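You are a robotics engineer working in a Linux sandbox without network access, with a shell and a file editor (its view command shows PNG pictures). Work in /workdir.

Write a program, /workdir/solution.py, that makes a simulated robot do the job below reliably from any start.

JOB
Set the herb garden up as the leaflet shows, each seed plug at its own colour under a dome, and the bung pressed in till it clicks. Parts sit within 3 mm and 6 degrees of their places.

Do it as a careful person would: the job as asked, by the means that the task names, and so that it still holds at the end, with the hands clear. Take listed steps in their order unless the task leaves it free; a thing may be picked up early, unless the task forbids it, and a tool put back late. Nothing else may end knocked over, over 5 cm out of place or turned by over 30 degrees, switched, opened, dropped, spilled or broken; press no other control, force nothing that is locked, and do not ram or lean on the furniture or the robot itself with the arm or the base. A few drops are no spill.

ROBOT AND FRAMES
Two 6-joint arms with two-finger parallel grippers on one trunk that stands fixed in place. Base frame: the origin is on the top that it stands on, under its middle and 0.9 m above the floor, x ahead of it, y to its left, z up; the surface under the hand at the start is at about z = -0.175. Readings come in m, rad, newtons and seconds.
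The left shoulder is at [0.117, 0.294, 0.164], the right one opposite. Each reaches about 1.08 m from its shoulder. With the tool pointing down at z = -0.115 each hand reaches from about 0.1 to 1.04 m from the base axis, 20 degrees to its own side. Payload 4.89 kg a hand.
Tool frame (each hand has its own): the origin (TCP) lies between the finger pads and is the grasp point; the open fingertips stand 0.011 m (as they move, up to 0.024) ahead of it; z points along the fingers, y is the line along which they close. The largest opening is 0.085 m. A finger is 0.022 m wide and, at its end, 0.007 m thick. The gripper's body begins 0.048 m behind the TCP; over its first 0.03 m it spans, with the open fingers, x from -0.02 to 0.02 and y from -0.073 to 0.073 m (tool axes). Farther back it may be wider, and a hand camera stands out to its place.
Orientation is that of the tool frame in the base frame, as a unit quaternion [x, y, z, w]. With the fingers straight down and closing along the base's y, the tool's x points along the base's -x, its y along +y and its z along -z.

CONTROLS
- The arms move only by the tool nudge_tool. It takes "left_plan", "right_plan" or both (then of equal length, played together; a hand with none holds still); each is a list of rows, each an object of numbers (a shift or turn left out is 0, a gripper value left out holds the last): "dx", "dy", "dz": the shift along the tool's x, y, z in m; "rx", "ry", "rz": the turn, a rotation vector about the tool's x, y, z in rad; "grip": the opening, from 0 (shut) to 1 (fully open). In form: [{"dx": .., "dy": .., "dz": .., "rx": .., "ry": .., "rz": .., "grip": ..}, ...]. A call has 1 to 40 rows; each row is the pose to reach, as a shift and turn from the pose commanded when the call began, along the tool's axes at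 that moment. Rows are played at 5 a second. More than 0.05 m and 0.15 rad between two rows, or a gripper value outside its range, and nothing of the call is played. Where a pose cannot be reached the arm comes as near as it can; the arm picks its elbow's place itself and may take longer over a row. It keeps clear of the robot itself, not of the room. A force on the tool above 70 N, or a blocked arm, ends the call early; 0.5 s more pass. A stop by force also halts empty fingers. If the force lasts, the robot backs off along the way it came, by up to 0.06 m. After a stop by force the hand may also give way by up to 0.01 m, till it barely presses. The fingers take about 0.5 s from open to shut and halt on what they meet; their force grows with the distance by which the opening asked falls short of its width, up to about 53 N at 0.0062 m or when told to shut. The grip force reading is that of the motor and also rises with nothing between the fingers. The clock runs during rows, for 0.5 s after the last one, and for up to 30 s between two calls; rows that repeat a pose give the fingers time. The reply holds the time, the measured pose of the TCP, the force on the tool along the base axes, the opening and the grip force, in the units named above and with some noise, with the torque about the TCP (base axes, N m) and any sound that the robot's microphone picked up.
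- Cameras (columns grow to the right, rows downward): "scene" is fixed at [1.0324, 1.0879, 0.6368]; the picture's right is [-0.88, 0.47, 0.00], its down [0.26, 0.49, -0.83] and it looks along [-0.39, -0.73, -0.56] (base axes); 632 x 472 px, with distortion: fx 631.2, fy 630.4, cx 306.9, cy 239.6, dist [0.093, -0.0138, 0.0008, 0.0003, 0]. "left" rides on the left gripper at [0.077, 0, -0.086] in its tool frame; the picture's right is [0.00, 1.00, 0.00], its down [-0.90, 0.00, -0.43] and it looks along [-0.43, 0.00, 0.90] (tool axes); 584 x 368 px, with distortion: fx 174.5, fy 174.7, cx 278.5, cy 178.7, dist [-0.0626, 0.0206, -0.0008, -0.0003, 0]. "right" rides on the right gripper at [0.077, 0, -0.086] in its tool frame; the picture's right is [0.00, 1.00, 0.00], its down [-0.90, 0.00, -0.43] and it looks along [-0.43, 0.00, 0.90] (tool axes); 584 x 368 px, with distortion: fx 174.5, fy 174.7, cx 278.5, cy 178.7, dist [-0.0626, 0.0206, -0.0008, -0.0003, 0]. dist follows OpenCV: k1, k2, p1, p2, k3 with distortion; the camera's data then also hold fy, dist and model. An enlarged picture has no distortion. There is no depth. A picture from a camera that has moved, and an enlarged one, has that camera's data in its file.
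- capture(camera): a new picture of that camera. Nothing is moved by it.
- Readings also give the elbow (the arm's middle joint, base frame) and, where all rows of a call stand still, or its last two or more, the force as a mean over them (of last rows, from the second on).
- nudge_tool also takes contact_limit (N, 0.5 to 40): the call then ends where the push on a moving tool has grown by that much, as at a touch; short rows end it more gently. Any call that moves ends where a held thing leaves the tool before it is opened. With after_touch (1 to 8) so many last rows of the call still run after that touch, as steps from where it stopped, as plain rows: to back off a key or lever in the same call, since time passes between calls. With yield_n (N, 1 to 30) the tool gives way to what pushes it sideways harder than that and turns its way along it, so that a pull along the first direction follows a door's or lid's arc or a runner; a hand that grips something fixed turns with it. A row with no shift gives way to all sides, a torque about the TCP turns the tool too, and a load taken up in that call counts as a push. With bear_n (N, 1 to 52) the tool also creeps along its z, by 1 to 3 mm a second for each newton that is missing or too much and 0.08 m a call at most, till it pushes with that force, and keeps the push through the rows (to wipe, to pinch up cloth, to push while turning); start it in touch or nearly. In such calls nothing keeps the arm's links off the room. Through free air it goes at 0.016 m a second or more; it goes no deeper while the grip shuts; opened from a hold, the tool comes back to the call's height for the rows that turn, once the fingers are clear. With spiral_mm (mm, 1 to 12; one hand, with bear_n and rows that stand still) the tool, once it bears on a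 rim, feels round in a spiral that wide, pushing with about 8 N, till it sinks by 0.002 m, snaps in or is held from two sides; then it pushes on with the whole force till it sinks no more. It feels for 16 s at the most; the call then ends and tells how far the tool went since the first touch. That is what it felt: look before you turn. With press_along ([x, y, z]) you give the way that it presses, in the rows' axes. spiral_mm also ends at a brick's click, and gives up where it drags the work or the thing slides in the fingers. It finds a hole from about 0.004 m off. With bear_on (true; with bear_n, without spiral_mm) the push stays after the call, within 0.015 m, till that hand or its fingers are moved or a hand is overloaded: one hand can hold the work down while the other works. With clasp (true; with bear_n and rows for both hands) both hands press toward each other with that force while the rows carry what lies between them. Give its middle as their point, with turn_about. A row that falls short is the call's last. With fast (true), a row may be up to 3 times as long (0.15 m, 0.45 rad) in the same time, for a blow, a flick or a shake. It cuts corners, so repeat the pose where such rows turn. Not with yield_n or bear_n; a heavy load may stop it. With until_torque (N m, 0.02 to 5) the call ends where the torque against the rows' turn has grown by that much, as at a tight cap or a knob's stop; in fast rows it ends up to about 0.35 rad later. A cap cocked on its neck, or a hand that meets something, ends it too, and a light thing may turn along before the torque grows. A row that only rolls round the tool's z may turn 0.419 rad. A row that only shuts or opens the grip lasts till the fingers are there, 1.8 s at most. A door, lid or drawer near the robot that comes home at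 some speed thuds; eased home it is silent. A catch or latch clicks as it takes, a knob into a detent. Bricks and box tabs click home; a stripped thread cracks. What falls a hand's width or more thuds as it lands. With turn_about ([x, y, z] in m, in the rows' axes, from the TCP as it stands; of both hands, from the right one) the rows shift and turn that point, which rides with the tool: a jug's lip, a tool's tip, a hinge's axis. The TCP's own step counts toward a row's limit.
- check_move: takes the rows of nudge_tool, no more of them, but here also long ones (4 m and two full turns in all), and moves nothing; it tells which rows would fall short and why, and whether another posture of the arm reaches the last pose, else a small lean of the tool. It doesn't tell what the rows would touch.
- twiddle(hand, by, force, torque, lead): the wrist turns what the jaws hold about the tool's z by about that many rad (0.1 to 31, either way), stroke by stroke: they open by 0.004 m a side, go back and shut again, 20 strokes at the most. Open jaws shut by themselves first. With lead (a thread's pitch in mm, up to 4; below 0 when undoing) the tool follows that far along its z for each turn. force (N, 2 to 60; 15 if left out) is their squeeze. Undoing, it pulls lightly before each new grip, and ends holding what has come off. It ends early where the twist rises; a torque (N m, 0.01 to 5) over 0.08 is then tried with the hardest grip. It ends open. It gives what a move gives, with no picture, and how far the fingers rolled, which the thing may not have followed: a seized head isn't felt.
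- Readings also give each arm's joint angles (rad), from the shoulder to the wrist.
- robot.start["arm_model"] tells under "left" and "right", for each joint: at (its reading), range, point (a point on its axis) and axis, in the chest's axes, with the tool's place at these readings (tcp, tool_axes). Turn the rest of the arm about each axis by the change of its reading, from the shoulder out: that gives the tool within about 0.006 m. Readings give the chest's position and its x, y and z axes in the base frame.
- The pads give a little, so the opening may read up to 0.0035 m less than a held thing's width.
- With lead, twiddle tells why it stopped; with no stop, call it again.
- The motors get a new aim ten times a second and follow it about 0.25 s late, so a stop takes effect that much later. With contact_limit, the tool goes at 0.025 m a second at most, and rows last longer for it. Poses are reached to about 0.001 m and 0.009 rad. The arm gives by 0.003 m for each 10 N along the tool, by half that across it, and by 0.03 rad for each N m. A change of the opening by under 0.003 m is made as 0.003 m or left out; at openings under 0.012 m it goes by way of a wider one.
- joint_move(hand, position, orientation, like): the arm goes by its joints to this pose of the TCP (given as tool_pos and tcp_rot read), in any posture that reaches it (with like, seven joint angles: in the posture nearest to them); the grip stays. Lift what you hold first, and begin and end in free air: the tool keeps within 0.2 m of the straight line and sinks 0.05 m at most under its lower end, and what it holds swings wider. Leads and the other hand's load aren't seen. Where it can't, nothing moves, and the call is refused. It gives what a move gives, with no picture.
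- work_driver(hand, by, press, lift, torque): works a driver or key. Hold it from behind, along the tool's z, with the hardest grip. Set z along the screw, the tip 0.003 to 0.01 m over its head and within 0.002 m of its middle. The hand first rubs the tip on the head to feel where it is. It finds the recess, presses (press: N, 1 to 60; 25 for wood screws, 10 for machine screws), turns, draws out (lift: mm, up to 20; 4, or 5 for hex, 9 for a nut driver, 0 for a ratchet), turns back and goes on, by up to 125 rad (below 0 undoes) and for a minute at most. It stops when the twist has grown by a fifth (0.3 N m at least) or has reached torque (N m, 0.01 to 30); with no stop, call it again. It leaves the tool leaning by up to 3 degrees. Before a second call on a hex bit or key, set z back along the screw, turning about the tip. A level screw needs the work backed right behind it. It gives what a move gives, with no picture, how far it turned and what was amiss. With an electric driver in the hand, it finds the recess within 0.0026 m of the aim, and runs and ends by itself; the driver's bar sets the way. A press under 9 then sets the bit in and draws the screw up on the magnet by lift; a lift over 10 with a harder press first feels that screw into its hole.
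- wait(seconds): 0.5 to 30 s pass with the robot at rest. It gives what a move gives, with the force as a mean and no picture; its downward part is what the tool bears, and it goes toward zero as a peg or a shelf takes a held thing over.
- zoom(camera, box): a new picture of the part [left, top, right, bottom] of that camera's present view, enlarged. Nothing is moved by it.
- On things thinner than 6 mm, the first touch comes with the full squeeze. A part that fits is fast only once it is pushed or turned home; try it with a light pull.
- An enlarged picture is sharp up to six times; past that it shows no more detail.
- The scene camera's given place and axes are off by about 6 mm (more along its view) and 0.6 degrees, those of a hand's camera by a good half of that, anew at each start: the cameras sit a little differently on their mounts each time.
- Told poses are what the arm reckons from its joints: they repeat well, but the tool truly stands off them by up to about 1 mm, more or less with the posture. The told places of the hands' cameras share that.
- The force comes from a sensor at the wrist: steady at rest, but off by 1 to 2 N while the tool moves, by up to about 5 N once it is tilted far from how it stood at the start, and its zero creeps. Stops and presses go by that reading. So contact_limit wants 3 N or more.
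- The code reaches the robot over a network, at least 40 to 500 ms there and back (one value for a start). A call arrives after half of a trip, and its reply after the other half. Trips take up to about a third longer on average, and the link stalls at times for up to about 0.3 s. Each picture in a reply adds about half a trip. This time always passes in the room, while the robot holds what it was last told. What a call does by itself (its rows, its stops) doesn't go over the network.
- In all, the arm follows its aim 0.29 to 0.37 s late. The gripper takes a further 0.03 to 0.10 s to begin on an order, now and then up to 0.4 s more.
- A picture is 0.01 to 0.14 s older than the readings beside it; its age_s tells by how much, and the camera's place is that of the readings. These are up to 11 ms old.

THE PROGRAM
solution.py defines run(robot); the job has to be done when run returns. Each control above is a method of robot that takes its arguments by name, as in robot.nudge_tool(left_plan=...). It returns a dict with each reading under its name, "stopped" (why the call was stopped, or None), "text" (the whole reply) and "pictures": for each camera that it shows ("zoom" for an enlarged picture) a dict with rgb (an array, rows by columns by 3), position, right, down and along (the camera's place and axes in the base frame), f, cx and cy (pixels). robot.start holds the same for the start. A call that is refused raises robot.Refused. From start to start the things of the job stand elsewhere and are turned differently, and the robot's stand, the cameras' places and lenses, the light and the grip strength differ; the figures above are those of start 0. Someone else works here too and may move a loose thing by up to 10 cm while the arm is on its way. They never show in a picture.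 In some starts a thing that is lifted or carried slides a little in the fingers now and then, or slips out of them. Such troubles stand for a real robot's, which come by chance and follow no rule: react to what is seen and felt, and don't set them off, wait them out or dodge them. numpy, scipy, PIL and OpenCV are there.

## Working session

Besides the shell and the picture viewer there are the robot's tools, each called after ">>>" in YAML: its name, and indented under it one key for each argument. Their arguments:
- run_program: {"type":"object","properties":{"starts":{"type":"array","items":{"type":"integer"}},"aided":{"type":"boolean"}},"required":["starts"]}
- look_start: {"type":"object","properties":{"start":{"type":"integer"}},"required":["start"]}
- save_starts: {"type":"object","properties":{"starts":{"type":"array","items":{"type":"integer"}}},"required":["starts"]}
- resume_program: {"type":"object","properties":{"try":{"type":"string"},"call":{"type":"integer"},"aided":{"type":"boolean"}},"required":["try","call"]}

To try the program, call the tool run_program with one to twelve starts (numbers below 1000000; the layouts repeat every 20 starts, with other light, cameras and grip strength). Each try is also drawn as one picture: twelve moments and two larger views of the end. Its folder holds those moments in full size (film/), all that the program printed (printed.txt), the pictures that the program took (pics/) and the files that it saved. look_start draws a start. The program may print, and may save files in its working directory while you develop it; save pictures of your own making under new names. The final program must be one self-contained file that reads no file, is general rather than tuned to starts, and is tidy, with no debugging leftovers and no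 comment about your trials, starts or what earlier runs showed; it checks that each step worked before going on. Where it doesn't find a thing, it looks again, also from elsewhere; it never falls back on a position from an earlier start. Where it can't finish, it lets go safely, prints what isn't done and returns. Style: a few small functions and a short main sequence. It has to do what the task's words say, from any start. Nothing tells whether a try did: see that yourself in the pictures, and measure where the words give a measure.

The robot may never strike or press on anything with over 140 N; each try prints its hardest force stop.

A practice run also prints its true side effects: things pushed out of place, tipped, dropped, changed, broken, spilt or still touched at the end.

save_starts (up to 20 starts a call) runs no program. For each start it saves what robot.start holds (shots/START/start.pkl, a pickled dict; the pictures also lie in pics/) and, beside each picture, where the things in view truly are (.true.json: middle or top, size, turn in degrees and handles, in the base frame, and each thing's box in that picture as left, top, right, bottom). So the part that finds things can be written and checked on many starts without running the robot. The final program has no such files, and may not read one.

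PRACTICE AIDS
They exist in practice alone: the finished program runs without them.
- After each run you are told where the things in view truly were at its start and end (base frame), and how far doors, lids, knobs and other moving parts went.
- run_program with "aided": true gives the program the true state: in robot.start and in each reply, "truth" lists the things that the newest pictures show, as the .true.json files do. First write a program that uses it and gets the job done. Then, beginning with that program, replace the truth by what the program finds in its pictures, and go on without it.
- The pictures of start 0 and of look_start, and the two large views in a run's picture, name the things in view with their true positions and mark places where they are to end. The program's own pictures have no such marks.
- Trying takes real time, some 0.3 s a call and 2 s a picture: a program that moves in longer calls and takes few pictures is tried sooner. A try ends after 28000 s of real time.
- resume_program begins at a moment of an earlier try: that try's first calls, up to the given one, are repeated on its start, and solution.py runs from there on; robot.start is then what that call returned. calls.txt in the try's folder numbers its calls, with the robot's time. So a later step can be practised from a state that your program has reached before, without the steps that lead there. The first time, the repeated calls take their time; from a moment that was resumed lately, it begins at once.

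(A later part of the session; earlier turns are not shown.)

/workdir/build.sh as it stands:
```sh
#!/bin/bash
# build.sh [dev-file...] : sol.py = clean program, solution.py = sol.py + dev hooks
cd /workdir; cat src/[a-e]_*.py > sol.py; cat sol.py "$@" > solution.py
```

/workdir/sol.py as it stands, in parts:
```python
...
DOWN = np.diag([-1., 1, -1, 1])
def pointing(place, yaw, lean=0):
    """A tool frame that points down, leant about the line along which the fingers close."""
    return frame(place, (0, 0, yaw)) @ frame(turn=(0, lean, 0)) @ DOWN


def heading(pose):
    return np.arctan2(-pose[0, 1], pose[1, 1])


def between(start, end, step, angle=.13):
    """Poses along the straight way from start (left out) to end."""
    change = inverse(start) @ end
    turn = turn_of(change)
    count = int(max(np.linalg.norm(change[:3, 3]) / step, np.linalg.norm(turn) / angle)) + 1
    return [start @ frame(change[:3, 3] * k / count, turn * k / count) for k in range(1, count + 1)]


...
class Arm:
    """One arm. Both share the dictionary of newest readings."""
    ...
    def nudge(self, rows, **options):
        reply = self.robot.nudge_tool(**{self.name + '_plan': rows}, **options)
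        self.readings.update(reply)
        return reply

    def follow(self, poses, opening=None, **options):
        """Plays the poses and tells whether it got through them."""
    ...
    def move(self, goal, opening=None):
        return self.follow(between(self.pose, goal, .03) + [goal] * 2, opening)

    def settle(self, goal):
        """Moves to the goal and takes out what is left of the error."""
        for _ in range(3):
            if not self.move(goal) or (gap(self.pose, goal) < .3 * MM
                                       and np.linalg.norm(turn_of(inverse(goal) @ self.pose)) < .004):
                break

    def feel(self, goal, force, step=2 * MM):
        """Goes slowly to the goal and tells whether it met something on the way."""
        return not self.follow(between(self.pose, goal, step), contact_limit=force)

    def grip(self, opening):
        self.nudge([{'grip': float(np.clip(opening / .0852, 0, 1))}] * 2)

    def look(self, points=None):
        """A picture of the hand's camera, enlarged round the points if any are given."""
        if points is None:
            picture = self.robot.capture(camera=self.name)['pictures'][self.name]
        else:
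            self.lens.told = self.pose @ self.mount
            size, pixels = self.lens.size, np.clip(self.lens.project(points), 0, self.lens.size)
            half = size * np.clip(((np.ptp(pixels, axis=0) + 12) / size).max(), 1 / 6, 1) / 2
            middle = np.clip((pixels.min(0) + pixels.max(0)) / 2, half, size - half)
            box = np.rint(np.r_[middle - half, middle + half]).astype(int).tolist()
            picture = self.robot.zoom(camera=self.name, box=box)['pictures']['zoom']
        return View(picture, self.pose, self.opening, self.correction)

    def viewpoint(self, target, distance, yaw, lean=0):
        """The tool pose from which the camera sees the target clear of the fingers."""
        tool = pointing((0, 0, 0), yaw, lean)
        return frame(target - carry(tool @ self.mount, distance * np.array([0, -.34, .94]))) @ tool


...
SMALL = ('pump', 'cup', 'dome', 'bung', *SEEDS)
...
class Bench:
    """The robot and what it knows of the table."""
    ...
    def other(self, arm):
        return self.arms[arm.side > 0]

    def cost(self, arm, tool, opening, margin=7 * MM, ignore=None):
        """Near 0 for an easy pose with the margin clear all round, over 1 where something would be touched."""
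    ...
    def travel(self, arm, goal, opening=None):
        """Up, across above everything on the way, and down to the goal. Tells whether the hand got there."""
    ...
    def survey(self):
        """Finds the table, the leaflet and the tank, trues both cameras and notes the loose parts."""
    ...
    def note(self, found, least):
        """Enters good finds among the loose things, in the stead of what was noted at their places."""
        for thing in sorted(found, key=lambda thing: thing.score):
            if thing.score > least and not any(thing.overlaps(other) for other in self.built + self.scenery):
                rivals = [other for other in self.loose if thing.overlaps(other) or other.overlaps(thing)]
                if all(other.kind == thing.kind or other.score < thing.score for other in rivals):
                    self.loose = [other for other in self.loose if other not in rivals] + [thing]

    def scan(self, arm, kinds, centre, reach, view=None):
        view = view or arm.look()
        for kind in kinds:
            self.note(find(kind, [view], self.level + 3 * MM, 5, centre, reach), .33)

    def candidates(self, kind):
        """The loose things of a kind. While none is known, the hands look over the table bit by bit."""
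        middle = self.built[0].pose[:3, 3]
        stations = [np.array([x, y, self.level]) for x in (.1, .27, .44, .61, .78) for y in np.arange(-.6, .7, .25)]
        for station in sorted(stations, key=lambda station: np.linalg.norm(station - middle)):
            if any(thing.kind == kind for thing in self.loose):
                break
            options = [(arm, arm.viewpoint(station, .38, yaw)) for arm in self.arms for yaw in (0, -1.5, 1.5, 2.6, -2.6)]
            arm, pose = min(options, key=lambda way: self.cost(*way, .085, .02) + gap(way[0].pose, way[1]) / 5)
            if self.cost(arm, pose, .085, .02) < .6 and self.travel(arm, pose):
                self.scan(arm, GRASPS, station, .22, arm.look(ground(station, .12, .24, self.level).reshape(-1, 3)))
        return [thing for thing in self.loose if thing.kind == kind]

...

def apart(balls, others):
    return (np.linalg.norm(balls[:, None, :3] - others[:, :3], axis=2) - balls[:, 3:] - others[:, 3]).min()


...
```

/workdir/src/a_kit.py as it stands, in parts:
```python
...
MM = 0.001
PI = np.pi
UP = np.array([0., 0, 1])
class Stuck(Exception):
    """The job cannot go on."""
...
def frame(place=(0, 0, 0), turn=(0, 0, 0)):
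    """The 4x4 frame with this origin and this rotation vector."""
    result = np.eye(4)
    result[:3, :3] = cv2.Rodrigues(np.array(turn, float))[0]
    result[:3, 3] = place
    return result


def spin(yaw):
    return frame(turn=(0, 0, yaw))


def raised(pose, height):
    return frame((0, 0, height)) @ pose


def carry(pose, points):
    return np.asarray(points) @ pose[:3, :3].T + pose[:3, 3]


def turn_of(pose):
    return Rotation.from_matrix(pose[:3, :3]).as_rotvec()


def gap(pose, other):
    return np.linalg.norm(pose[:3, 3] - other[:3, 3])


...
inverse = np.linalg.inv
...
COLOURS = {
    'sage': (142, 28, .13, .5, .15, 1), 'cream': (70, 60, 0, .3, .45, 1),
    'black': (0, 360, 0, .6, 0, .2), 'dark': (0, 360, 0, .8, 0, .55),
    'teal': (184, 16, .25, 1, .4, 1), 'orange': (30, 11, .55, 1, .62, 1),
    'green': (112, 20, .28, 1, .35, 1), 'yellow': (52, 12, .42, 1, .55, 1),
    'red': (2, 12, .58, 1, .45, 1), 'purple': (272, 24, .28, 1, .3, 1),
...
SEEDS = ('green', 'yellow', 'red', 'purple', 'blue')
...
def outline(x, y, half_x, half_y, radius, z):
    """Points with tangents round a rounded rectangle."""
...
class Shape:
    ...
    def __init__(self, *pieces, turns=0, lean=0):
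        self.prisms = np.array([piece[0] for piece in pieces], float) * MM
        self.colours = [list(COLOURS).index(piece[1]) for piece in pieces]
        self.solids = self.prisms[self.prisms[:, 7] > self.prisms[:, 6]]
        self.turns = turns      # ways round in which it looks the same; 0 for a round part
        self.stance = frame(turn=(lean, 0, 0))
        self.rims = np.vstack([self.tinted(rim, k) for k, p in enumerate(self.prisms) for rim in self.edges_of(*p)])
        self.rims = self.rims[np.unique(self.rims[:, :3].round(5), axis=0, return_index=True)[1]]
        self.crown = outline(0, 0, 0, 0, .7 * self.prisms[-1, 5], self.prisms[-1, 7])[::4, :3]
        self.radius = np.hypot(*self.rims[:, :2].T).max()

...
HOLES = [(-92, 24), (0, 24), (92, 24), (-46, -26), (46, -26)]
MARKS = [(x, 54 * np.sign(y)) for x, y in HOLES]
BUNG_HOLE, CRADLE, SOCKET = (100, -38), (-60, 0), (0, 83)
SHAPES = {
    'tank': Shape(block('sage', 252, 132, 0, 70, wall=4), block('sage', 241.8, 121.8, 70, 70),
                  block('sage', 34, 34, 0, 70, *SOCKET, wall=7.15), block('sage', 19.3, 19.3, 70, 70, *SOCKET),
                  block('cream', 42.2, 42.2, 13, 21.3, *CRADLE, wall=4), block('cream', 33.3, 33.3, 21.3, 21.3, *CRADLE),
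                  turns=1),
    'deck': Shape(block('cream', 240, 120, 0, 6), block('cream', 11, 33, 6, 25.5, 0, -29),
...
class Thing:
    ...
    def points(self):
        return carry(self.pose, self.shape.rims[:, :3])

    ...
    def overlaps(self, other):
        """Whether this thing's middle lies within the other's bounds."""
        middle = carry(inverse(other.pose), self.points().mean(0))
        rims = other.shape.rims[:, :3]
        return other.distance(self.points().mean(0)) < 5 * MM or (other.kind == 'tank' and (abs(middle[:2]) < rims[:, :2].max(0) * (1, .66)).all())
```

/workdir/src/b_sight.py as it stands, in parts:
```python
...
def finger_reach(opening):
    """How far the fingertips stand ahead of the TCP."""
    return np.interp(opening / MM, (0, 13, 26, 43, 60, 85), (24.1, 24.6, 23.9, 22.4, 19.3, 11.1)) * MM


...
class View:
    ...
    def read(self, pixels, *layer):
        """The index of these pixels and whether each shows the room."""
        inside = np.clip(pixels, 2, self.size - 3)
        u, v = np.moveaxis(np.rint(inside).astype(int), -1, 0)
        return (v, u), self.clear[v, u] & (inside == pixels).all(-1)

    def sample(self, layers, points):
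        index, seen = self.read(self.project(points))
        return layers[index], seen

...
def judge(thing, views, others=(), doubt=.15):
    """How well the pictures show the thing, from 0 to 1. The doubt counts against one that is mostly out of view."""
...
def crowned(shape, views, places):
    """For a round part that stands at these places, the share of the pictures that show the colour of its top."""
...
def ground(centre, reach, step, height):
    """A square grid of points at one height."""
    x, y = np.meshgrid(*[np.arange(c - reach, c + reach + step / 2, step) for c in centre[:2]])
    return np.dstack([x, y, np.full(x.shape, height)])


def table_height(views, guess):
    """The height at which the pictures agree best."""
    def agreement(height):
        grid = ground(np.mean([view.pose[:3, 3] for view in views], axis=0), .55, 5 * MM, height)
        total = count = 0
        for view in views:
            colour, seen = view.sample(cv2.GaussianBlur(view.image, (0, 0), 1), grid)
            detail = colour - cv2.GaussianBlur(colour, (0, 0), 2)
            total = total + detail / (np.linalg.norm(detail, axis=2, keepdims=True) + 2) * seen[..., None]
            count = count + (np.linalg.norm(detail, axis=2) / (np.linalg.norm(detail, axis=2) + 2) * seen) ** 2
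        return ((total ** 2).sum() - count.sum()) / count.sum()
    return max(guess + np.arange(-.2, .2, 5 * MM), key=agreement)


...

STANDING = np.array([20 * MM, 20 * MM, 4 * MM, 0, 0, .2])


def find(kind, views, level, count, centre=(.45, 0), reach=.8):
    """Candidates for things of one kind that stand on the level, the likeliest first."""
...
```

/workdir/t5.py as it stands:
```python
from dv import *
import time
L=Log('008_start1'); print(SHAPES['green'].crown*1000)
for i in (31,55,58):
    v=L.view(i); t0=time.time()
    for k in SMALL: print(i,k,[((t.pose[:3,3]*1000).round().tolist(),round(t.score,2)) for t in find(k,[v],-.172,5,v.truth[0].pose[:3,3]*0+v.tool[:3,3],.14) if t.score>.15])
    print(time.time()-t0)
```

```bash
cd /workdir; cat > ed.py <<'E'
def sub(f,a,b):
    f='/workdir/src/'+{'a':'a_kit','b':'b_sight','c':'c_arm','d':'d_job','e':'e_main'}.get(f,f)+'.py'
    s=open(f).read(); assert s.count(a)==1,(f,s.count(a),a); open(f,'w').write(s.replace(a,b))
def cut(f,a,b,new):
    """replace from the start of a up to (not including) b"""
    f='/workdir/src/'+{'a':'a_kit','b':'b_sight','c':'c_arm','d':'d_job','e':'e_main'}.get(f,f)+'.py'
    s=open(f).read(); assert s.count(a)==1,(f,s.count(a),a); i=s.index(a); j=s.index(b,i+len(a)) if b else len(s); open(f,'w').write(s[:i]+new+s[j:])
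E
python3 - <<'E'
from ed import *
sub('a',"outline(0, 0, 0, 0, .7 * self.prisms[-1, 5], self.prisms[-1, 7])[::4, :3]","np.array([carry(spin(k), (.7 * self.prisms[-1, 5], 0, self.prisms[-1, 7])) for k in range(6)])")
cut('d',"    def candidates(self, kind):","def apart(",'''    def visit(self, target, distance, reach):
        """A picture of the target's surroundings, taken by an empty hand; None if neither gets there."""
        options = [(arm, arm.viewpoint(target, distance, yaw))
                   for arm in self.arms if not arm.held for yaw in (0, -.8, .8, -1.6, 1.6, -2.6, 2.6)]
        arm, pose = min(options, key=lambda way: self.cost(*way, .085, .02) + gap(way[0].pose, way[1]) / 5)
        if self.cost(arm, pose, .085, .02) < .6 and self.travel(arm, pose):
            return arm.look(around(target, reach))
        return None

    def candidates(self, kind):
        """The loose things of a kind. While none is known, the hands look over the table bit by bit."""
        middle = self.built[0].pose[:3, 3]
        stations = [np.array([x, y, self.level]) for x in (.1, .27, .44, .61, .78) for y in np.arange(-.6, .7, .25)]
        for station in sorted(stations, key=lambda station: np.linalg.norm(station - middle)):
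            if any(thing.kind == kind for thing in self.loose):
                break
            if view := self.visit(station, .38, .12):
                self.scan(view, GRASPS, station, .22)
        return [thing for thing in self.loose if thing.kind == kind]

    @property
    def guide(self):
        """The part by which the garden is followed."""
        return next((thing for thing in self.built if thing.kind == 'deck'), self.built[0])

    def track(self, view, cover=(), start=None):
        """Follows the garden as a whole, should it have been moved. Tells whether it was seen."""
        guide = self.guide
        others = [thing for thing in (*self.built, *cover) if thing is not guide]
        seen = fit(Thing(guide.kind, guide.pose if start is None else start), [view], (4, 2, 1, .6), SEATED, others=others)
        if judge(seen, [view], others, .03) < .33:
            return False
        change = seen.pose @ inverse(guide.pose)
        for thing in self.built:
            thing.pose = change @ thing.pose
        return True

    def regard(self):
        """A picture of the whole garden, which is searched for if it has been moved."""
        guide = self.guide
        for distance, reach in ((.3, .13), (.38, .22), (.44, .3)):
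            view = self.visit(guide.pose[:3, 3], distance, reach)
            if view:
                found = [thing.pose for thing in find(guide.kind, [view], guide.pose[2, 3], 4, guide.pose[:3, 3], .3)
                         if thing.score > .35]
                if found and self.track(view, start=raised(found[0], (guide.pose - found[0])[2, 3])):
                    return view
        raise Stuck('the garden was lost from sight')


''')
cut('d',"    def scan(self, arm, kinds","    def visit(",'''    def scan(self, view, kinds, centre, reach):
        for kind in kinds:
            self.note(find(kind, [view], self.level + 3 * MM, 5, centre, reach), .33)

''')
sub('b','''def table_height(''','''def around(centre, reach):
    """The corners of a level square."""
    return ground(centre, reach, 2 * reach, centre[2]).reshape(-1, 3)


def table_height(''')
sub('b',"STANDING = np.array([20 * MM, 20 * MM, 4 * MM, 0, 0, .2])\n","""STANDING = np.array([20 * MM, 20 * MM, 4 * MM, 0, 0, .2])
SEATED = np.array([4 * MM, 4 * MM, 0, 0, 0, .02])
IN_HAND = np.array([2 * MM, .5 * MM, 4 * MM, .01, .08, .01])
""")
sub('c',"""    def look(self, points=None):""","""    def bear(self, force, rows=12, **options):
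        \"\"\"Presses straight down and returns what was told of it.\"\"\"
        return self.nudge([{}] * rows, bear_n=force, press_along=(-self.pose[2, :3]).tolist(), **options)['text']

    def look(self, points=None):""")
E
cat > src/e_main.py <<'E'

# ---------------------------------------------------------------- picking and placing

# where the fingertips go on the part (x, y, z), its width there, and the opening that grips it
GRASPS = {'pump': (0, 0, 19, 32, 27), 'deck': (0, -29, 9, 12, 5), 'cup': (0, 0, 34, 36, 30.5),
          'dome': (0, 0, 5, 44, 39), 'bung': (0, 0, 10, 22, 13), 'post': (0, 0, 100, 16, 9), 'lamp': (0, 0, 5, 30, 21),
          **{seed: (0, 0, 42, 17, 12.5) for seed in SEEDS}}
HOVER = 55 * MM


@dataclass(eq=False)
class Place:
    """Where a part belongs: its offset from its host, and how far it slides in (mm)."""
    kind: str
    host: 'Place'
    offset: tuple
    depth: float
    thing: Thing = None

    def poses(self):
        """The poses in which the part sits right."""
        seat = self.host.thing.pose @ frame(np.array(self.offset) * MM)
        count = SHAPES[self.kind].turns or 24
        return [seat @ spin(2 * PI * k / count) for k in range(count)]

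    def nearest(self, pose):
        """The right pose that is least turned from this one."""
        seat = min(self.poses(), key=lambda seat: np.linalg.norm(turn_of(inverse(seat) @ pose)))
        return seat if SHAPES[self.kind].turns else seat @ spin(turn_of(inverse(seat) @ pose)[2])


def opened(kind):
    """The opening with which the fingers pass round a part."""
    return (GRASPS[kind][3] + 9) * MM


def is_gripped(arm, kind):
    return GRASPS[kind][4] + 1.2 < arm.opening / MM < GRASPS[kind][3] + 3


def grasps(kind):
    """Tool frames in the part's frame, each with the cost of its lean."""
    x, y, z, width, _ = np.array(GRASPS[kind]) * MM
    count = {0: 24, 1: 2, 4: 4}[SHAPES[kind].turns]
    for lean, turn in product((0, .17, -.17, .35, -.35), range(count)):
        tool = pointing((x, y, z + (4 + 11 * abs(np.sin(lean))) * MM), PI / 2 + 2 * PI * turn / count, lean)
        yield tool @ frame((0, 0, 4 * MM - finger_reach(width))), abs(lean)


def overlook(tool, height):
    """A pose above and beside the tool's, from which the camera sees past the fingers."""
    return frame(carry(spin(heading(tool)), (.025, .02, height))) @ tool


def pick_height(bench, thing, tool):
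    return max(bench.level + .1, thing.points()[:, 2].max() + .045) + .024 - tool[2, 3]


def way_cost(bench, arm, tool, height, kind, ignore=None):
    """The cost of looking at a spot and going down to it with the fingers just open."""
    poses = [tool, raised(tool, height / 3), raised(tool, height * 2 / 3), overlook(tool, height)]
    return max(bench.cost(arm, pose, opened(kind), ignore=ignore) for pose in poses)


def best_seat(bench, arm, place, hold):
    """The cost and tool pose of the easiest way to seat a part that is held so."""
    tools = [seat @ inverse(hold) for seat in place.poses()]
    return min(((way_cost(bench, arm, tool, place.depth * MM + HOVER, place.kind, place.host.thing), tool)
                for tool in tools), key=lambda way: way[0])


def best_grasp(bench, things, place):
    """The cost, arm, thing and tool frame on it that serve best both to pick and to seat the part."""
    options = [(bench.cost(arm, thing.pose @ grasp, opened(place.kind), ignore=thing) + lean
                + .3 * abs(thing.pose[1, 3] - arm.base[1]) + max(.55 - thing.score, 0), arm, thing, grasp)
               for thing in things for arm in bench.arms for grasp, lean in grasps(place.kind)]
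    best = (9, None, None, None)
    for least, arm, thing, grasp in sorted(options, key=lambda option: option[0])[:40]:
        if least + .03 > best[0]:
            break
        tool = thing.pose @ grasp
        pick = way_cost(bench, arm, tool, pick_height(bench, thing, tool), place.kind, thing)
        total = least + max(pick - .06, 0) + max(best_seat(bench, arm, place, inverse(grasp))[0] - .06, 0)
        best = min(best, (total, arm, thing, grasp), key=lambda option: option[0])
    return best


def inspect(bench, arm, thing):
    """Measures the thing and notes its neighbours. Tells whether it is there."""
    centre = thing.pose[:3, 3]
    view = arm.look(np.vstack([thing.points(), around(centre + .02 * UP, .07)]))
    bench.loose.remove(thing)
    fit(thing, [view], (8, 4, 2, 1, .6), STANDING).score *= crowned(thing.shape, [view], thing.pose[:3, 3])
    bench.scan(view, SMALL, centre, .11)
    if thing.score < .33:
        bench.scan(arm.look(), [thing.kind], centre, .25)
        return False
    bench.loose = [other for other in bench.loose if not other.overlaps(thing)] + [thing]
    return True


def fetch(bench, place):
    """Picks a part for the place and returns the arm that holds it."""
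    kind = place.kind
    for _ in range(10):
        things = bench.candidates(kind)
        if not things:
            raise Stuck(f'no {kind} was found')
        _, arm, thing, grasp = best_grasp(bench, things, place)
        if arm is None:
            raise Stuck(f'the {kind} is out of reach')
        aimed = thing.pose @ grasp
        height = pick_height(bench, thing, aimed)
        expected = way_cost(bench, arm, aimed, height, kind, thing)
        if not bench.travel(arm, overlook(aimed, height), opened(kind)) or not inspect(bench, arm, thing):
            continue
        tool = thing.pose @ grasp
        if gap(tool, aimed) > 12 * MM or way_cost(bench, arm, tool, height, kind, thing) > max(expected + .2, .5):
            continue
        arm.move(raised(tool, height))
        arm.settle(raised(tool, height - 30 * MM))
        if not arm.feel(tool, 4, 4 * MM):
            arm.grip(GRASPS[kind][4] * MM)
            if is_gripped(arm, kind):
                bench.loose.remove(thing)
                arm.held, arm.hold = thing, inverse(arm.pose) @ thing.pose
                arm.hold[1, 3] = inverse(grasp)[1, 3]
                return arm
            arm.grip(opened(kind))
        arm.move(raised(tool, height))
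    raise Stuck(f'the {kind} could not be picked up')


def measure(bench, arm, place, tool):
    """Measures the held part and its place. Returns the tool pose that seats it, or None if either is not seen."""
    part, host = arm.held, place.host.thing
    part.pose = arm.pose @ arm.hold
    mouth = raised(place.nearest(tool @ arm.hold), place.depth * MM)[:3, 3]
    view = arm.look(np.vstack([part.points(), around(mouth, .045)]))
    if fit(part, [view], (8, 4, 2, 1, .6, .4), IN_HAND, arm.pose @ frame((0, 0, .015))).score > .2:
        arm.hold = inverse(arm.pose) @ part.pose
    if not bench.track(view, [part]):
        bench.regard()
        return None
    if host is not bench.guide:
        lean = .02 * (host.kind == 'post')
        seen = fit(Thing(host.kind, host.pose), [view], (2, 1, .6), (MM, MM, 0, lean, lean, .01),
                   others=[thing for thing in bench.built + [part] if thing is not host])
        host.pose = seen.pose if seen.score > .3 else host.pose
    return place.nearest(tool @ arm.hold) @ inverse(arm.hold)


def line_up(bench, arm, place):
    """Brings the held part close over its place. Returns the tool pose that seats it, or None."""
    height = place.depth * MM + HOVER
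    _, aimed = best_seat(bench, arm, place, arm.hold)
    if not bench.travel(arm, overlook(aimed, height)) or not is_gripped(arm, place.kind):
        return None
    tool = measure(bench, arm, place, aimed)
    if tool is None or gap(tool, aimed) > 12 * MM:
        return None
    arm.move(raised(tool, height))
    arm.settle(raised(tool, (place.depth + 10) * MM))
    return measure(bench, arm, place, tool) if is_gripped(arm, place.kind) else None


def ease_in(arm, place, tool):
    """Lowers the part by touch, feeling round for the mouth if it lands on the rim. Tells whether it went home."""
    def short():
        return (arm.pose - tool)[2, 3] / MM

    arm.settle(raised(tool, (place.depth + 4) * MM))
    arm.feel(raised(tool, -4 * MM), 5)
    if short() > (place.depth - 1.5 if place.kind == 'bung' else 2.5):
        arm.bear(10, 2, spiral_mm=3)
    if place.kind == 'bung':
        return any('click' in arm.bear(force) for force in (15, 30, 50))
    return short() < 2.5


def seat(bench, arm, place):
    """Carries the held part to its place and puts it in. Tells whether it is still held."""
    for _ in range(6):
        tool = line_up(bench, arm, place)
        if not is_gripped(arm, place.kind):
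            return False
        if tool is not None:
            if ease_in(arm, place, tool):
                return True
            arm.move(raised(arm.pose, (place.depth + 20) * MM))
    raise Stuck(f'the {place.kind} would not go in')


def let_go(arm):
    """Opens the fingers and draws the hand up clear of the part."""
    part, tool = arm.held, arm.pose
    part.pose = tool @ arm.hold
    arm.grip(opened(part.kind))
    arm.held = None
    height = part.points()[:, 2].max() + .07 - tool[2, 3]
    arm.follow(between(tool, raised(tool, height), .015) + [raised(tool, height)])
    arm.move(overlook(tool, height))
    return part


def sits_right(bench, arm, place, part):
    """Checks by sight that the part is in its place."""
    view = arm.look(np.vstack([part.points(), around(part.points().mean(0), .05)]))
    if part.kind != 'deck':
        bench.track(view, [part])
    part.pose = right = place.nearest(part.pose)
    fit(part, [view], (4, 2, 1, .6), (2 * MM, 2 * MM, 2 * MM, .03, .03, .03), others=bench.built)
    error = inverse(right) @ part.pose
    if part.score < .3 or np.linalg.norm(error[:3, 3]) > TOL or np.linalg.norm(turn_of(error)) > .1:
        return False
    part.pose = right
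    fit(part, [view], (1, .6), SEATED, others=bench.built)
    return True


def assemble(bench, place):
    """Fetches a part, seats it and checks it, again if need be."""
    for _ in range(4):
        arm = fetch(bench, place)
        if not seat(bench, arm, place):
            arm.held = None
            continue
        part = let_go(arm)
        if sits_right(bench, arm, place, part):
            place.thing = part
            bench.built.append(part)
            return
        bench.loose.append(part)
    raise Stuck(f'the {place.kind} does not sit right')


def colours_of(view, deck):
    """The seed colour that is marked beside each hole."""
    hues = [np.angle(np.mean(np.exp(1j * np.radians(view.sample(view.hsv[..., 0], carry(
        deck.pose, [((x + k) * MM, y * MM, 6 * MM) for k in range(-10, 11, 2)]))[0])))) for x, y in MARKS]
    return max(permutations(SEEDS), key=lambda seeds: sum(np.cos(hue - np.radians(COLOURS[seed][0]))
                                                          for hue, seed in zip(hues, seeds)))


TOL = 4 * MM


def steps(bench):
    """The places in the leaflet's order."""
    tank = Place('tank', None, (0, 0, 0), 0, bench.survey())
    yield Place('pump', tank, (*CRADLE, 12), 9.5)
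    yield (deck := Place('deck', tank, (0, 0, 62), 8))
    seeds = colours_of(bench.regard(), deck.thing)
    cups = [Place('cup', deck, (*hole, -24), 30) for hole in HOLES]
    yield from cups
    for cup, seed in zip(cups, seeds):
        yield Place(seed, cup, (0, 0, 3), 39)
    for cup in cups:
        yield Place('dome', cup, (0, 0, 33), 9)
    yield Place('bung', deck, (*BUNG_HOLE, -1), 7)
    yield (post := Place('post', tank, (*SOCKET, 20), 50))
    yield Place('lamp', post, (0, 0, 123), 22)


def run(robot):
    bench = Bench(robot)
    try:
        for place in steps(bench):
            assemble(bench, place)
    except Stuck as reason:
        print('Not done:', reason)
    return bench
E
cat > dev.py <<'E'

# ================================================================ dev hooks
import pickle as _pk, time as _tm, sys as _sys, traceback as _tb
LOG = dict(views=[], fits=[], notes=[], events=[])
_out = []
def say(*a): _out.append(' '.join(map(str, a)))
def _f(p):
    z = p[:3, 2]
    return '(%.1f %.1f %.1f) y%.0f t%.1f' % (*(p[:3, 3] * 1000), np.degrees(np.arctan2(p[1, 0], p[0, 0])), np.degrees(np.arccos(np.clip(z[2], -1, 1))))
def _v(x): return '[' + ' '.join('%.1f' % a for a in x) + ']'
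_look = Arm.look
def _look2(self, points=None):
    v = _look(self, points); v.id = len(LOG['views'])
    LOG['views'].append(dict(hand=self.name, tool=self.pose, opening=self.opening, cal=self.correction.copy(), told=v.told, truth=LOG.get('truth'), t=self.readings['t'], who=_sys._getframe(1).f_code.co_name,
                             pic={k: x for k, x in LOG['pic'].items() if k != 'rgb'}, png=cv2.imencode('.png', LOG['pic']['rgb'])[1]))
    return v
Arm.look = _look2
_fit = fit
def fit(thing, views, widths, *a, **k):
    first = thing.pose.copy(); r = _fit(thing, views, widths, *a, **k)
    who = _sys._getframe(1).f_code.co_name
    if who != 'find' or thing.score > .2: LOG['fits'].append(dict(who=who, kind=thing.kind, views=[v.id for v in views], first=first, pose=thing.pose.copy(), score=thing.score, others=[(o.kind, o.pose.copy()) for o in k.get('others', ())]))
    if who not in ('find', '<listcomp>'):
        d = inverse(first) @ thing.pose
        say('  fit', who, thing.kind, [v.id for v in views], _f(thing.pose), 's%.2f' % thing.score + ('/%.2f' % judge(thing, views, k.get('others', ()), .03) if who == 'track' else ''), 'moved', _v((thing.pose - first)[:3, 3] * 1000), _v(np.degrees(turn_of(d))),
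              ('cal ' + _v(k['camera'] * 1000)) if k.get('camera') is not None else '')
    return r
class _Spy:
    def __init__(s, r): s.r = r; s.start = r.start; s.Refused = r.Refused; s.n = 0
    def __getattr__(s, name):
        def call(**k):
            rep = getattr(s.r, name)(**k); s.n += 1
            if rep.get('pictures'): LOG['pic'] = list(rep['pictures'].values())[0]; LOG['truth'] = rep.get('truth')
            extra = {a: b for a, b in rep.items() if not a.startswith(('left_', 'right_', 'chest', 'stopped')) and a not in ('t', 'text', 'pictures', 'truth') and 'joints allow' not in a}
            h = 'left' if 'left_plan' in k else 'right'
            if name == 'nudge_tool' and (rep['stopped'] or extra or len(k) > 1 or len(k[h + '_plan'][0]) < 3):
                st = (rep['stopped'] or '').replace('the force on the tool changed by as much as was asked', 'touch').replace('; the commanded pose', '|').split('|')[0].split('): ')[-1]
                say('  #%d t%.0f' % (s.n, rep['t']), h, ' '.join('%s=%s' % (a, b) for a, b in k.items() if 'plan' not in a and a != 'press_along'), _v(np.array(rep[h + '_tool_pos']) * 1000), 'F', _v(rep[h + '_wrist_force']), 'open %.1f' % (rep[h + '_opening'] * 1000), rep[h + '_grip_force'], st[:200], ('!! ' + str(extra)) if extra else '')
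            LOG['notes'].append((s.n, name, rep['text']))
            return rep
        return call
def _wrap(name, before=None, after=None):
    old = globals()[name]
    def new(*a, **k):
        if before: before(*a, **k)
        r = old(*a, **k)
        if after: after(r, *a, **k)
        return r
    globals()[name] = new
def _a(bench, place):
    say('==', place.kind, place.offset, 'cpu %.0f' % _tm.process_time(), 'call', bench.arms[0].robot.n)
    if place.kind == 'pump':
        for t in bench.loose + bench.scenery: say('  loose', t.kind, _f(t.pose), round(t.score, 2))
_wrap('assemble', _a)
_wrap('best_grasp', None, lambda r, b, things, p: r[1] and say('  plan cost %.2f' % r[0], r[1].name, _f(r[2].pose), 'tool', _f(r[2].pose @ r[3] @ DOWN), 'of', len(things)))
_wrap('ease_in', None, lambda r, arm, place, tool: say('  eased', place.kind, r, 'off', _v((arm.pose - tool)[:3, 3] * 1000)))
_wrap('sits_right', None, lambda r, bench, arm, place, part: say('  sits', place.kind, r, 'in tank', _f(inverse(bench.built[0].pose) @ part.pose)))
_wrap('colours_of', None, lambda r, *a: say('  colours', r))
_run = run
def run(robot):
    t0 = _tm.time(); c0 = _tm.process_time()
    try:
        _run(_Spy(robot))
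    except Exception:
        say(_tb.format_exc()); raise
    finally:
        LOG.pop('pic', 0); _pk.dump(LOG, open('log.pkl', 'wb')); open('dev.txt', 'w').write('\n'.join(_out) + '\n'); print('real %.0f s cpu %.0f s' % (_tm.time() - t0, _tm.process_time() - c0))
E
./build.sh dev.py; python3 t5.py
```

```text
[[ 6.02        0.         52.8       ]
 [ 3.25261988  5.06565533 52.8       ]
 [-2.50520396  5.47397051 52.8       ]
 [-5.95975483  0.84954245 52.8       ]
 [-3.9349346  -4.55595102 52.8       ]
 [ 1.70764636 -5.77272413 52.8       ]]
31 pump []
31 cup [([479.0, 351.0, -170.0], np.float64(0.75)), ([409.0, 288.0, -173.0], np.float64(0.28)), ([473.0, 238.0, -172.0], np.float64(0.2))]
31 dome [([405.0, 351.0, -171.0], np.float64(0.63)), ([551.0, 288.0, -172.0], np.float64(0.26))]
31 bung []
31 green [([479.0, 286.0, -173.0], np.float64(0.63))]
31 yellow []
31 red []
31 purple []
31 blue []
0.45186781883239746
55 pump []
55 cup [([483.0, 230.0, -171.0], np.float64(0.69)), ([478.0, 352.0, -170.0], np.float64(0.68)), ([405.0, 288.0, -170.0], np.float64(0.46))]
55 dome [([405.0, 351.0, -172.0], np.float64(0.42)), ([441.0, 365.0, -174.0], np.float64(0.15))]
55 bung []
55 green [([479.0, 287.0, -172.0], np.float64(0.71))]
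55 yellow []
55 red []
55 purple []
55 blue []
0.43399739265441895
58 pump []
58 cup [([405.0, 288.0, -170.0], np.float64(0.75)), ([482.0, 230.0, -171.0], np.float64(0.6))]
58 dome [([404.0, 349.0, -171.0], np.float64(0.26)), ([326.0, 241.0, -174.0], np.float64(0.24)), ([383.0, 161.0, -173.0], np.float64(0.19))]
58 bung []
58 green []
58 yellow [([405.0, 223.0, -172.0], np.float64(0.72))]
58 red []
58 purple []
58 blue []
0.4334709644317627
```

>>> run_program:
  starts: [1,2,4]
  aided: true

```text
start 1: the program ran to its end; ended at 453 s after 165 calls; force stops 0; side effects: hg deck is still touched; picture: runs/009_start1/film.png
truly, at the start (base frame, m): herb garden tank middle [0.553, -0.049, -0.14], turned 73.0 degrees; little water pump middle [0.615, -0.258, -0.149], turned 94.0 degrees; planting deck middle [0.42, -0.371, -0.158], turned 94.0 degrees; black net cup middle [0.404, 0.159, -0.15], turned 90.0 degrees; basil seed plug middle [0.478, 0.287, -0.144], turned 90.0 degrees; clear sprouting dome middle [0.404, 0.351, -0.154], turned 90.0 degrees; black net cup middle [0.404, 0.287, -0.15], turned 90.0 degrees; chive seed plug middle [0.604, 0.26, -0.144], turned 124.0 degrees; clear sprouting dome middle [0.478, 0.159, -0.154], turned 90.0 degrees; black net cup middle [0.478, 0.223, -0.15], turned 90.0 degrees; dill seed plug middle [0.404, 0.223, -0.144], turned 90.0 degrees; clear sprouting dome middle [0.552, 0.287, -0.154], turned 90.0 degrees; black net cup middle [0.478, 0.351, -0.15], turned 90.0 degrees; mint seed plug middle [0.552, 0.223, -0.144], turned 90.0 degrees; clear sprouting dome middle [0.626, 0.159, -0.154], turned 90.0 degrees; black net cup middle [0.552, 0.159, -0.15], turned 90.0 degrees
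truly, at the end (base frame, m): herb garden tank middle [0.551, -0.048, -0.14], turned 75.0 degrees; little water pump middle [0.552, -0.111, -0.141], turned 154.0 degrees; planting deck middle [0.518, -0.327, 0.199], turned -79.0 degrees; black net cup middle [0.404, 0.159, -0.15], turned 90.0 degrees; basil seed plug middle [0.478, 0.287, -0.144], turned 90.0 degrees; clear sprouting dome middle [0.404, 0.351, -0.154], turned 90.0 degrees; black net cup middle [0.404, 0.287, -0.15], turned 90.0 degrees; chive seed plug middle [0.604, 0.26, -0.144], turned 124.0 degrees; clear sprouting dome middle [0.478, 0.159, -0.154], turned 90.0 degrees; black net cup middle [0.478, 0.223, -0.15], turned 90.0 degrees; dill seed plug middle [0.404, 0.223, -0.144], turned 90.0 degrees; clear sprouting dome middle [0.552, 0.287, -0.154], turned 90.0 degrees; black net cup middle [0.478, 0.351, -0.15], turned 90.0 degrees; mint seed plug middle [0.552, 0.223, -0.144], turned 90.0 degrees; clear sprouting dome middle [0.626, 0.159, -0.154], turned 90.0 degrees; black net cup middle [0.552, 0.159, -0.15], turned 90.0 degrees
Not done: the deck would not go in
real 651 s cpu 80 s

start 2: the program ran to its end; ended at 353 s after 125 calls; force stops 0; side effects: hg deck is still touched; picture: runs/009_start2/film.png
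truly, at the start (base frame, m): herb garden tank middle [0.583, 0.003, -0.14], turned 94.0 degrees; little water pump middle [0.622, -0.181, -0.149], turned 91.0 degrees; planting deck middle [0.422, -0.285, -0.158], turned 91.0 degrees; black net cup middle [0.404, 0.209, -0.15], turned 90.0 degrees; basil seed plug middle [0.478, 0.337, -0.144], turned 90.0 degrees; clear sprouting dome middle [0.404, 0.401, -0.154], turned 90.0 degrees; black net cup middle [0.404, 0.337, -0.15], turned 90.0 degrees; chive seed plug middle [0.784, 0.289, -0.148], turned 100.0 degrees; clear sprouting dome middle [0.478, 0.209, -0.154], turned 90.0 degrees; black net cup middle [0.478, 0.273, -0.15], turned 90.0 degrees; dill seed plug middle [0.404, 0.273, -0.144], turned 90.0 degrees; clear sprouting dome middle [0.552, 0.337, -0.154], turned 90.0 degrees; black net cup middle [0.478, 0.401, -0.15], turned 90.0 degrees; mint seed plug middle [0.552, 0.273, -0.144], turned 90.0 degrees; clear sprouting dome middle [0.626, 0.209, -0.154], turned 90.0 degrees; black net cup middle [0.552, 0.209, -0.15], turned 90.0 degrees
truly, at the end (base frame, m): herb garden tank middle [0.583, 0.003, -0.14], turned 94.0 degrees; little water pump middle [0.604, -0.056, -0.141], turned 159.0 degrees; planting deck middle [0.463, -0.339, 0.201], turned 102.0 degrees; black net cup middle [0.404, 0.209, -0.15], turned 90.0 degrees; basil seed plug middle [0.478, 0.337, -0.144], turned 90.0 degrees; clear sprouting dome middle [0.404, 0.401, -0.154], turned 90.0 degrees; black net cup middle [0.404, 0.337, -0.15], turned 90.0 degrees; chive seed plug middle [0.784, 0.289, -0.148], turned 100.0 degrees; clear sprouting dome middle [0.478, 0.209, -0.154], turned 90.0 degrees; black net cup middle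 [0.478, 0.273, -0.15], turned 90.0 degrees; dill seed plug middle [0.404, 0.273, -0.144], turned 90.0 degrees; clear sprouting dome middle [0.552, 0.337, -0.154], turned 90.0 degrees; black net cup middle [0.478, 0.401, -0.15], turned 90.0 degrees; mint seed plug middle [0.552, 0.273, -0.144], turned 90.0 degrees; clear sprouting dome middle [0.626, 0.209, -0.154], turned 90.0 degrees; black net cup middle [0.552, 0.209, -0.15], turned 90.0 degrees
Not done: the deck would not go in
real 505 s cpu 77 s

start 4: the program crashed; ended at 272 s after 81 calls; force stops 0; side effects: none; picture: runs/009_start4/film.png
truly, at the start (base frame, m): herb garden tank middle [0.569, 0.087, -0.14], turned 163.0 degrees; little water pump middle [0.621, -0.141, -0.149], turned 90.0 degrees; planting deck middle [0.419, -0.241, -0.158], turned 90.0 degrees; black net cup middle [0.404, 0.259, -0.15], turned 90.0 degrees; basil seed plug middle [0.478, 0.387, -0.144], turned 90.0 degrees; clear sprouting dome middle [0.404, 0.451, -0.154], turned 90.0 degrees; black net cup middle [0.404, 0.387, -0.15], turned 90.0 degrees; chive seed plug middle [0.782, 0.292, -0.148], turned -6.0 degrees; clear sprouting dome middle [0.478, 0.259, -0.154], turned 90.0 degrees; black net cup middle [0.478, 0.323, -0.15], turned 90.0 degrees; dill seed plug middle [0.404, 0.323, -0.144], turned 90.0 degrees; clear sprouting dome middle [0.552, 0.387, -0.154], turned 90.0 degrees; black net cup middle [0.478, 0.451, -0.15], turned 90.0 degrees; mint seed plug middle [0.552, 0.323, -0.144], turned 90.0 degrees; clear sprouting dome middle [0.626, 0.259, -0.154], turned 90.0 degrees; black net cup middle [0.552, 0.259, -0.15], turned 90.0 degrees
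truly, at the end (base frame, m): herb garden tank middle [0.569, 0.087, -0.14], turned 163.0 degrees; little water pump middle [0.648, 0.075, -0.131], turned -151.0 degrees; planting deck middle [0.419, -0.241, -0.158], turned 90.0 degrees; black net cup middle [0.404, 0.259, -0.15], turned 90.0 degrees; basil seed plug middle [0.478, 0.387, -0.144], turned 90.0 degrees; clear sprouting dome middle [0.404, 0.451, -0.154], turned 90.0 degrees; black net cup middle [0.404, 0.387, -0.15], turned 90.0 degrees; chive seed plug middle [0.782, 0.292, -0.148], turned -6.0 degrees; clear sprouting dome middle [0.478, 0.259, -0.154], turned 90.0 degrees; black net cup middle [0.478, 0.323, -0.15], turned 90.0 degrees; dill seed plug middle [0.404, 0.323, -0.144], turned 90.0 degrees; clear sprouting dome middle [0.552, 0.387, -0.154], turned 90.0 degrees; black net cup middle [0.478, 0.451, -0.15], turned 90.0 degrees; mint seed plug middle [0.552, 0.323, -0.144], turned 90.0 degrees; clear sprouting dome middle [0.626, 0.259, -0.154], turned 90.0 degrees; black net cup middle [0.552, 0.259, -0.15], turned 90.0 degrees
real 363 s cpu 91 s
Traceback (most recent call last):
  File "solution.py", line 1099, in run
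    _run(_Spy(robot))
    ~~~~^^^^^^^^^^^^^
  File "solution.py", line 1033, in run
    assemble(bench, place)
    ~~~~~~~~^^^^^^^^^^^^^^
  File "solution.py", line 1082, in new
    r = old(*a, **k)
  File "solution.py", line 988, in assemble
    arm = fetch(bench, place)
  File "solution.py", line 870, in fetch
    things = bench.candidates(kind)
  File "solution.py", line 728, in candidates
    if view := self.visit(station, .38, .12):
               ~~~~~~~~~~^^^^^^^^^^^^^^^^^^^
  File "solution.py", line 717, in visit
    if self.cost(arm, pose, .085, .02) < .6 and self.travel(arm, pose):
                                                ~~~~~~~~~~~^^^^^^^^^^^
  File "solution.py", line 649, in travel
    return arm.follow(poses, opening) and gap(arm.pose, goal) < 6 * MM
           ~~~~~~~~~~^^^^^^^^^^^^^^^^
  File "solution.py", line 551, in follow
    if self.nudge(rows, **options)['stopped']:
       ~~~~~~~~~~^^^^^^^^^^^^^^^^^
  File "solution.py", line 539, in nudge
    reply = self.robot.nudge_tool(**{self.name + '_plan': rows}, **options)
  File "solution.py", line 1068, in call
    rep = getattr(s.r, name)(**k); s.n += 1
Refused: row 1 steps farther than a row can; nothing moved
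```

```bash
cd /workdir; sed -n '/== pump/,$p' runs/009_start1/dev.txt | grep -v loose | cut -c1-200 | head -48; echo; sed -n '/== pump/,$p' runs/009_start4/dev.txt | cut -c1-200 | head -50
```

```text
== pump (-60, 0, 12) cpu 69 call 35
  plan cost 0.11 right (615.1 -258.0 -174.1) y0 t0.0 tool (615.1 -258.0 -131.7) y-45 t0.0 of 1
  fit inspect pump [14] (615.5 -258.0 -173.5) y0 t0.0 s0.72 moved [0.4 0.0 0.6] [0.0 0.0 0.0] 
  #43 t149 right contact_limit=4 [615.0 -258.3 -130.7] F [0.3 0.6 1.2] open 41.0 0.0  
  #44 t150 right  [614.9 -258.4 -130.7] F [0.6 0.5 1.1] open 31.9 24.1  
  fit measure pump [15] (573.6 -85.0 -96.8) y58 t0.4 s0.56 moved [0.9 0.2 2.3] [-0.5 -0.5 -0.0] 
  fit track tank [15] (570.7 -53.4 -175.0) y73 t0.0 s0.56/0.69 moved [0.6 0.1 0.0] [0.0 0.0 -0.1] 
  fit measure pump [16] (553.4 -110.4 -143.4) y58 t0.4 s0.59 moved [0.0 0.1 -0.1] [-0.1 -0.0 0.0] 
  fit track tank [16] (571.4 -53.6 -175.0) y72 t0.0 s0.23/0.35 moved [0.7 -0.2 0.0] [0.0 0.0 -0.9] 
  #55 t169 right contact_limit=5 [553.3 -111.3 -122.3] F [-0.1 0.6 1.5] open 31.9 23.7 touch 
  eased pump True off [0.9 -0.3 0.1]
  #56 t170 right  [553.3 -111.3 -122.3] F [-0.2 0.7 1.3] open 40.7 0.1  
  fit track tank [17] (570.5 -53.4 -175.0) y73 t0.0 s0.36/0.47 moved [-0.9 0.2 0.0] [0.0 0.0 0.7] 
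  fit sits_right pump [17] (552.5 -110.9 -163.2) y58 t0.5 s0.75 moved [-0.2 -0.2 -0.1] [0.5 -0.1 0.0] 
  fit sits_right pump [17] (552.7 -111.1 -163.0) y58 t0.0 s0.74 moved [-0.0 -0.4 0.0] [0.0 0.0 0.0] 
  sits pump True in tank (-60.4 -0.1 12.0) y-15 t0.0
== deck (0, 0, 62) cpu 71 call 59
  plan cost 3.06 right (419.5 -370.4 -173.2) y93 t0.0 tool (451.9 -368.4 -138.0) y3 t9.7 of 1
  fit inspect deck [18] (420.5 -370.1 -170.7) y94 t0.0 s0.82 moved [1.0 0.3 2.4] [0.0 0.0 0.1] 
  #66 t191 right contact_limit=4 [452.7 -368.2 -135.4] F [0.9 0.4 1.2] open 20.9 0.1  
  #67 t192 right  [452.7 -368.2 -135.4] F [0.6 0.8 1.7] open 12.2 40.2  
  fit measure deck [19] (600.6 -41.6 -50.1) y72 t0.2 s0.74 moved [0.0 -0.2 -0.2] [0.2 0.1 -0.0] 
  fit track tank [19] (569.9 -53.6 -175.0) y73 t0.0 s0.32/0.38 moved [-0.5 -0.2 0.0] [0.0 0.0 0.3] 
  fit measure deck [20] (569.9 -53.1 -95.5) y73 t0.1 s0.76 moved [0.2 0.5 -0.2] [-0.1 -0.1 -0.1] 
  fit track tank [20] (571.5 -54.3 -175.0) y73 t0.0 s0.38/0.43 moved [1.6 -0.7 0.0] [0.0 0.0 -0.3] 
  #79 t214 right contact_limit=5 [601.5 -63.7 -72.5] F [0.7 0.0 -0.3] open 12.2 40.6 touch 
  #80 t231 right bear_n=10 spiral_mm=3 [598.4 -61.5 -78.5] F [2.0 -1.7 6.3] open 12.5 40.8  !! {'the right tool went since the first touch': [-0.0029, 0.0026, -0.0009]}
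  eased deck True off [-3.6 2.4 -1.2]
  #81 t234 right  [598.3 -61.4 -78.7] F [0.1 0.5 0.8] open 21.3 0.0  
  fit sits_right deck [21] (567.8 -52.5 -112.9) y74 t0.1 s0.83 moved [-3.7 1.7 0.1] [0.1 0.0 1.4] 
  sits deck False in tank (0.6 4.0 62.1) y1 t0.1
  plan cost 0.67 right (567.8 -52.5 -112.9) y74 t0.1 tool (595.7 -60.5 -79.4) y164 t0.1 of 1
  fit inspect deck [22] (567.1 -52.7 -113.0) y74 t0.1 s0.76 moved [-0.7 -0.2 -0.1] [-0.0 0.0 0.1] 
  #92 t255 right contact_limit=4 [594.6 -61.1 -79.9] F [0.4 0.2 1.2] open 21.3 0.1  
  #93 t257 right  [594.8 -60.7 -79.7] F [0.6 -0.2 0.7] open 12.2 40.4  
  fit measure deck [23] (541.4 -65.6 -51.0) y73 t1.0 s0.46 moved [0.3 -0.2 -0.4] [-0.9 -0.2 0.3] 
  fit track tank [23] (570.5 -52.8 -175.0) y73 t0.0 s0.18/0.20 moved [-1.0 1.4 0.0] [0.0 0.0 0.3] 
  fit track tank [24] (568.2 -54.3 -175.0) y74 t0.0 s0.63/0.71 moved [-0.0 0.1 0.0] [0.0 0.0 0.0] 
  fit measure deck [25] (538.5 -66.9 -50.0) y74 t0.8 s0.52 moved [0.1 0.2 0.2] [0.5 0.1 -0.0] 
  fit track tank [25] (567.6 -52.2 -175.0) y75 t0.0 s0.29/0.33 moved [-0.6 2.2 0.0] [0.0 0.0 0.3] 
  fit track tank [26] (568.0 -52.9 -175.0) y75 t0.0 s0.69/0.78 moved [-0.0 0.1 0.0] [0.0 0.0 0.0] 
  fit measure deck [27] (538.6 -66.1 -50.2) y75 t0.5 s0.48 moved [-0.1 0.0 -0.1] [-0.4 0.0 -0.0] 
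  fit track tank [27] (564.7 -51.5 -175.0) y75 t0.0 s0.35/0.41 moved [-3.4 1.4 0.0] [0.0 0.0 -0.0] 
  fit measure deck [28] (564.6 -51.7 -94.4) y75 t0.2 s0.47 moved [0.1 -0.2 0.2] [0.1 -0.0 0.1] 
  fit track tank [28] (565.7 -50.0 -175.0) y75 t0.0 s0.20/0.23 moved [1.0 1.5 0.0] [0.0 0.0 0.3] 
  fit track tank [29] (568.1 -52.9 -175.0) y75 t0.0 s0.64/0.72 moved [0.0 0.1 0.0] [0.0 0.0 -0.0] 
  fit measure deck [30] (538.8 -65.4 -49.8) y74 t0.1 s0.48 moved [-0.3 -0.1 0.1] [-0.0 0.0 0.0] 
  fit track tank [30] (564.7 -51.6 -175.0) y74 t0.0 s0.34/0.39 moved [-3.3 1.3 0.0] [0.0 0.0 -0.2] 

== pump (-60, 0, 12) cpu 70 call 35
  loose pump (620.6 -140.2 -171.5) y0 t0.0 0.51
  loose deck (418.6 -240.4 -172.4) y90 t0.0 0.47
  loose cup (403.2 388.1 -171.6) y0 t0.0 0.65
  loose cup (477.4 451.6 -171.7) y0 t0.0 0.67
  loose cup (402.4 259.9 -171.6) y0 t0.0 0.68
  loose cup (551.6 259.8 -171.2) y0 t0.0 0.7
  loose cup (478.1 324.0 -172.1) y0 t0.0 0.71
  loose dome (447.7 -270.2 -171.9) y0 t0.0 0.39
  loose dome (449.6 -183.9 -173.0) y0 t0.0 0.43
  loose dome (401.5 -140.7 -173.3) y0 t0.0 0.45
  loose dome (624.5 449.8 -171.5) y0 t0.0 0.5
  loose dome (551.3 386.6 -172.6) y0 t0.0 0.51
  loose dome (403.6 452.0 -174.3) y0 t0.0 0.51
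  loose dome (477.4 259.6 -174.5) y0 t0.0 0.55
  loose bung (683.4 -362.8 -174.4) y0 t0.0 0.3
  loose post (557.7 -140.0 -171.1) y-0 t0.0 0.52
  loose lamp (501.3 -276.0 -172.5) y90 t0.0 0.33
  loose green (477.3 388.1 -170.0) y0 t0.0 0.3
  loose yellow (402.9 324.0 -171.1) y0 t0.0 0.42
  loose purple (780.6 290.9 -171.8) y0 t0.0 0.42
  loose blue (550.6 322.6 -168.3) y0 t0.0 0.38
  loose leaflet (351.3 251.6 -174.5) y90 t59.3 0.61
  plan cost 0.26 right (620.6 -140.2 -171.5) y0 t0.0 tool (620.6 -140.2 -129.1) y-135 t0.0 of 1
  fit inspect pump [14] (621.2 -141.1 -172.7) y0 t0.0 s0.75 moved [0.6 -0.9 -1.2] [0.0 0.0 0.0] 
  #44 t156 right contact_limit=4 [621.0 -141.4 -130.7] F [0.0 -0.1 0.3] open 40.9 0.0  
  #45 t158 right  [621.0 -141.4 -130.3] F [0.1 -0.2 0.1] open 32.0 27.4  
  #47 t165 right  [646.1 103.2 -30.4] F [0.6 -0.4 -0.2] open 27.1 0.0 the held thing left the tool 
  #80 t272 right  [298.5 428.3 152.0] F [0.1 -0.2 -0.6] open 27.1 0.2  !! {'right hand out of reach, approached as far as the arm can': 'row 2 (row 2: the arm would meet the other arm; short by 0.011 
Traceback (most recent call last):
  File "solution.py", line 1099, in run
    _run(_Spy(robot))
    ~~~~^^^^^^^^^^^^^
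  File "solution.py", line 1033, in run
    assemble(bench, place)
    ~~~~~~~~^^^^^^^^^^^^^^
  File "solution.py", line 1082, in new
    r = old(*a, **k)
  File "solution.py", line 988, in assemble
    arm = fetch(bench, place)
  File "solution.py", line 870, in fetch
    things = bench.candidates(kind)
  File "solution.py", line 728, in candidates
    if view := self.visit(station, .38, .12):
               ~~~~~~~~~~^^^^^^^^^^^^^^^^^^^
  File "solution.py", line 717, in visit
    if self.cost(arm, pose, .085, .02) < .6 and self.travel(arm, pose):
                                                ~~~~~~~~~~~^^^^^^^^^^^
  File "solution.py", line 649, in travel
    return arm.follow(poses, opening) and gap(arm.pose, goal) < 6 * MM
```

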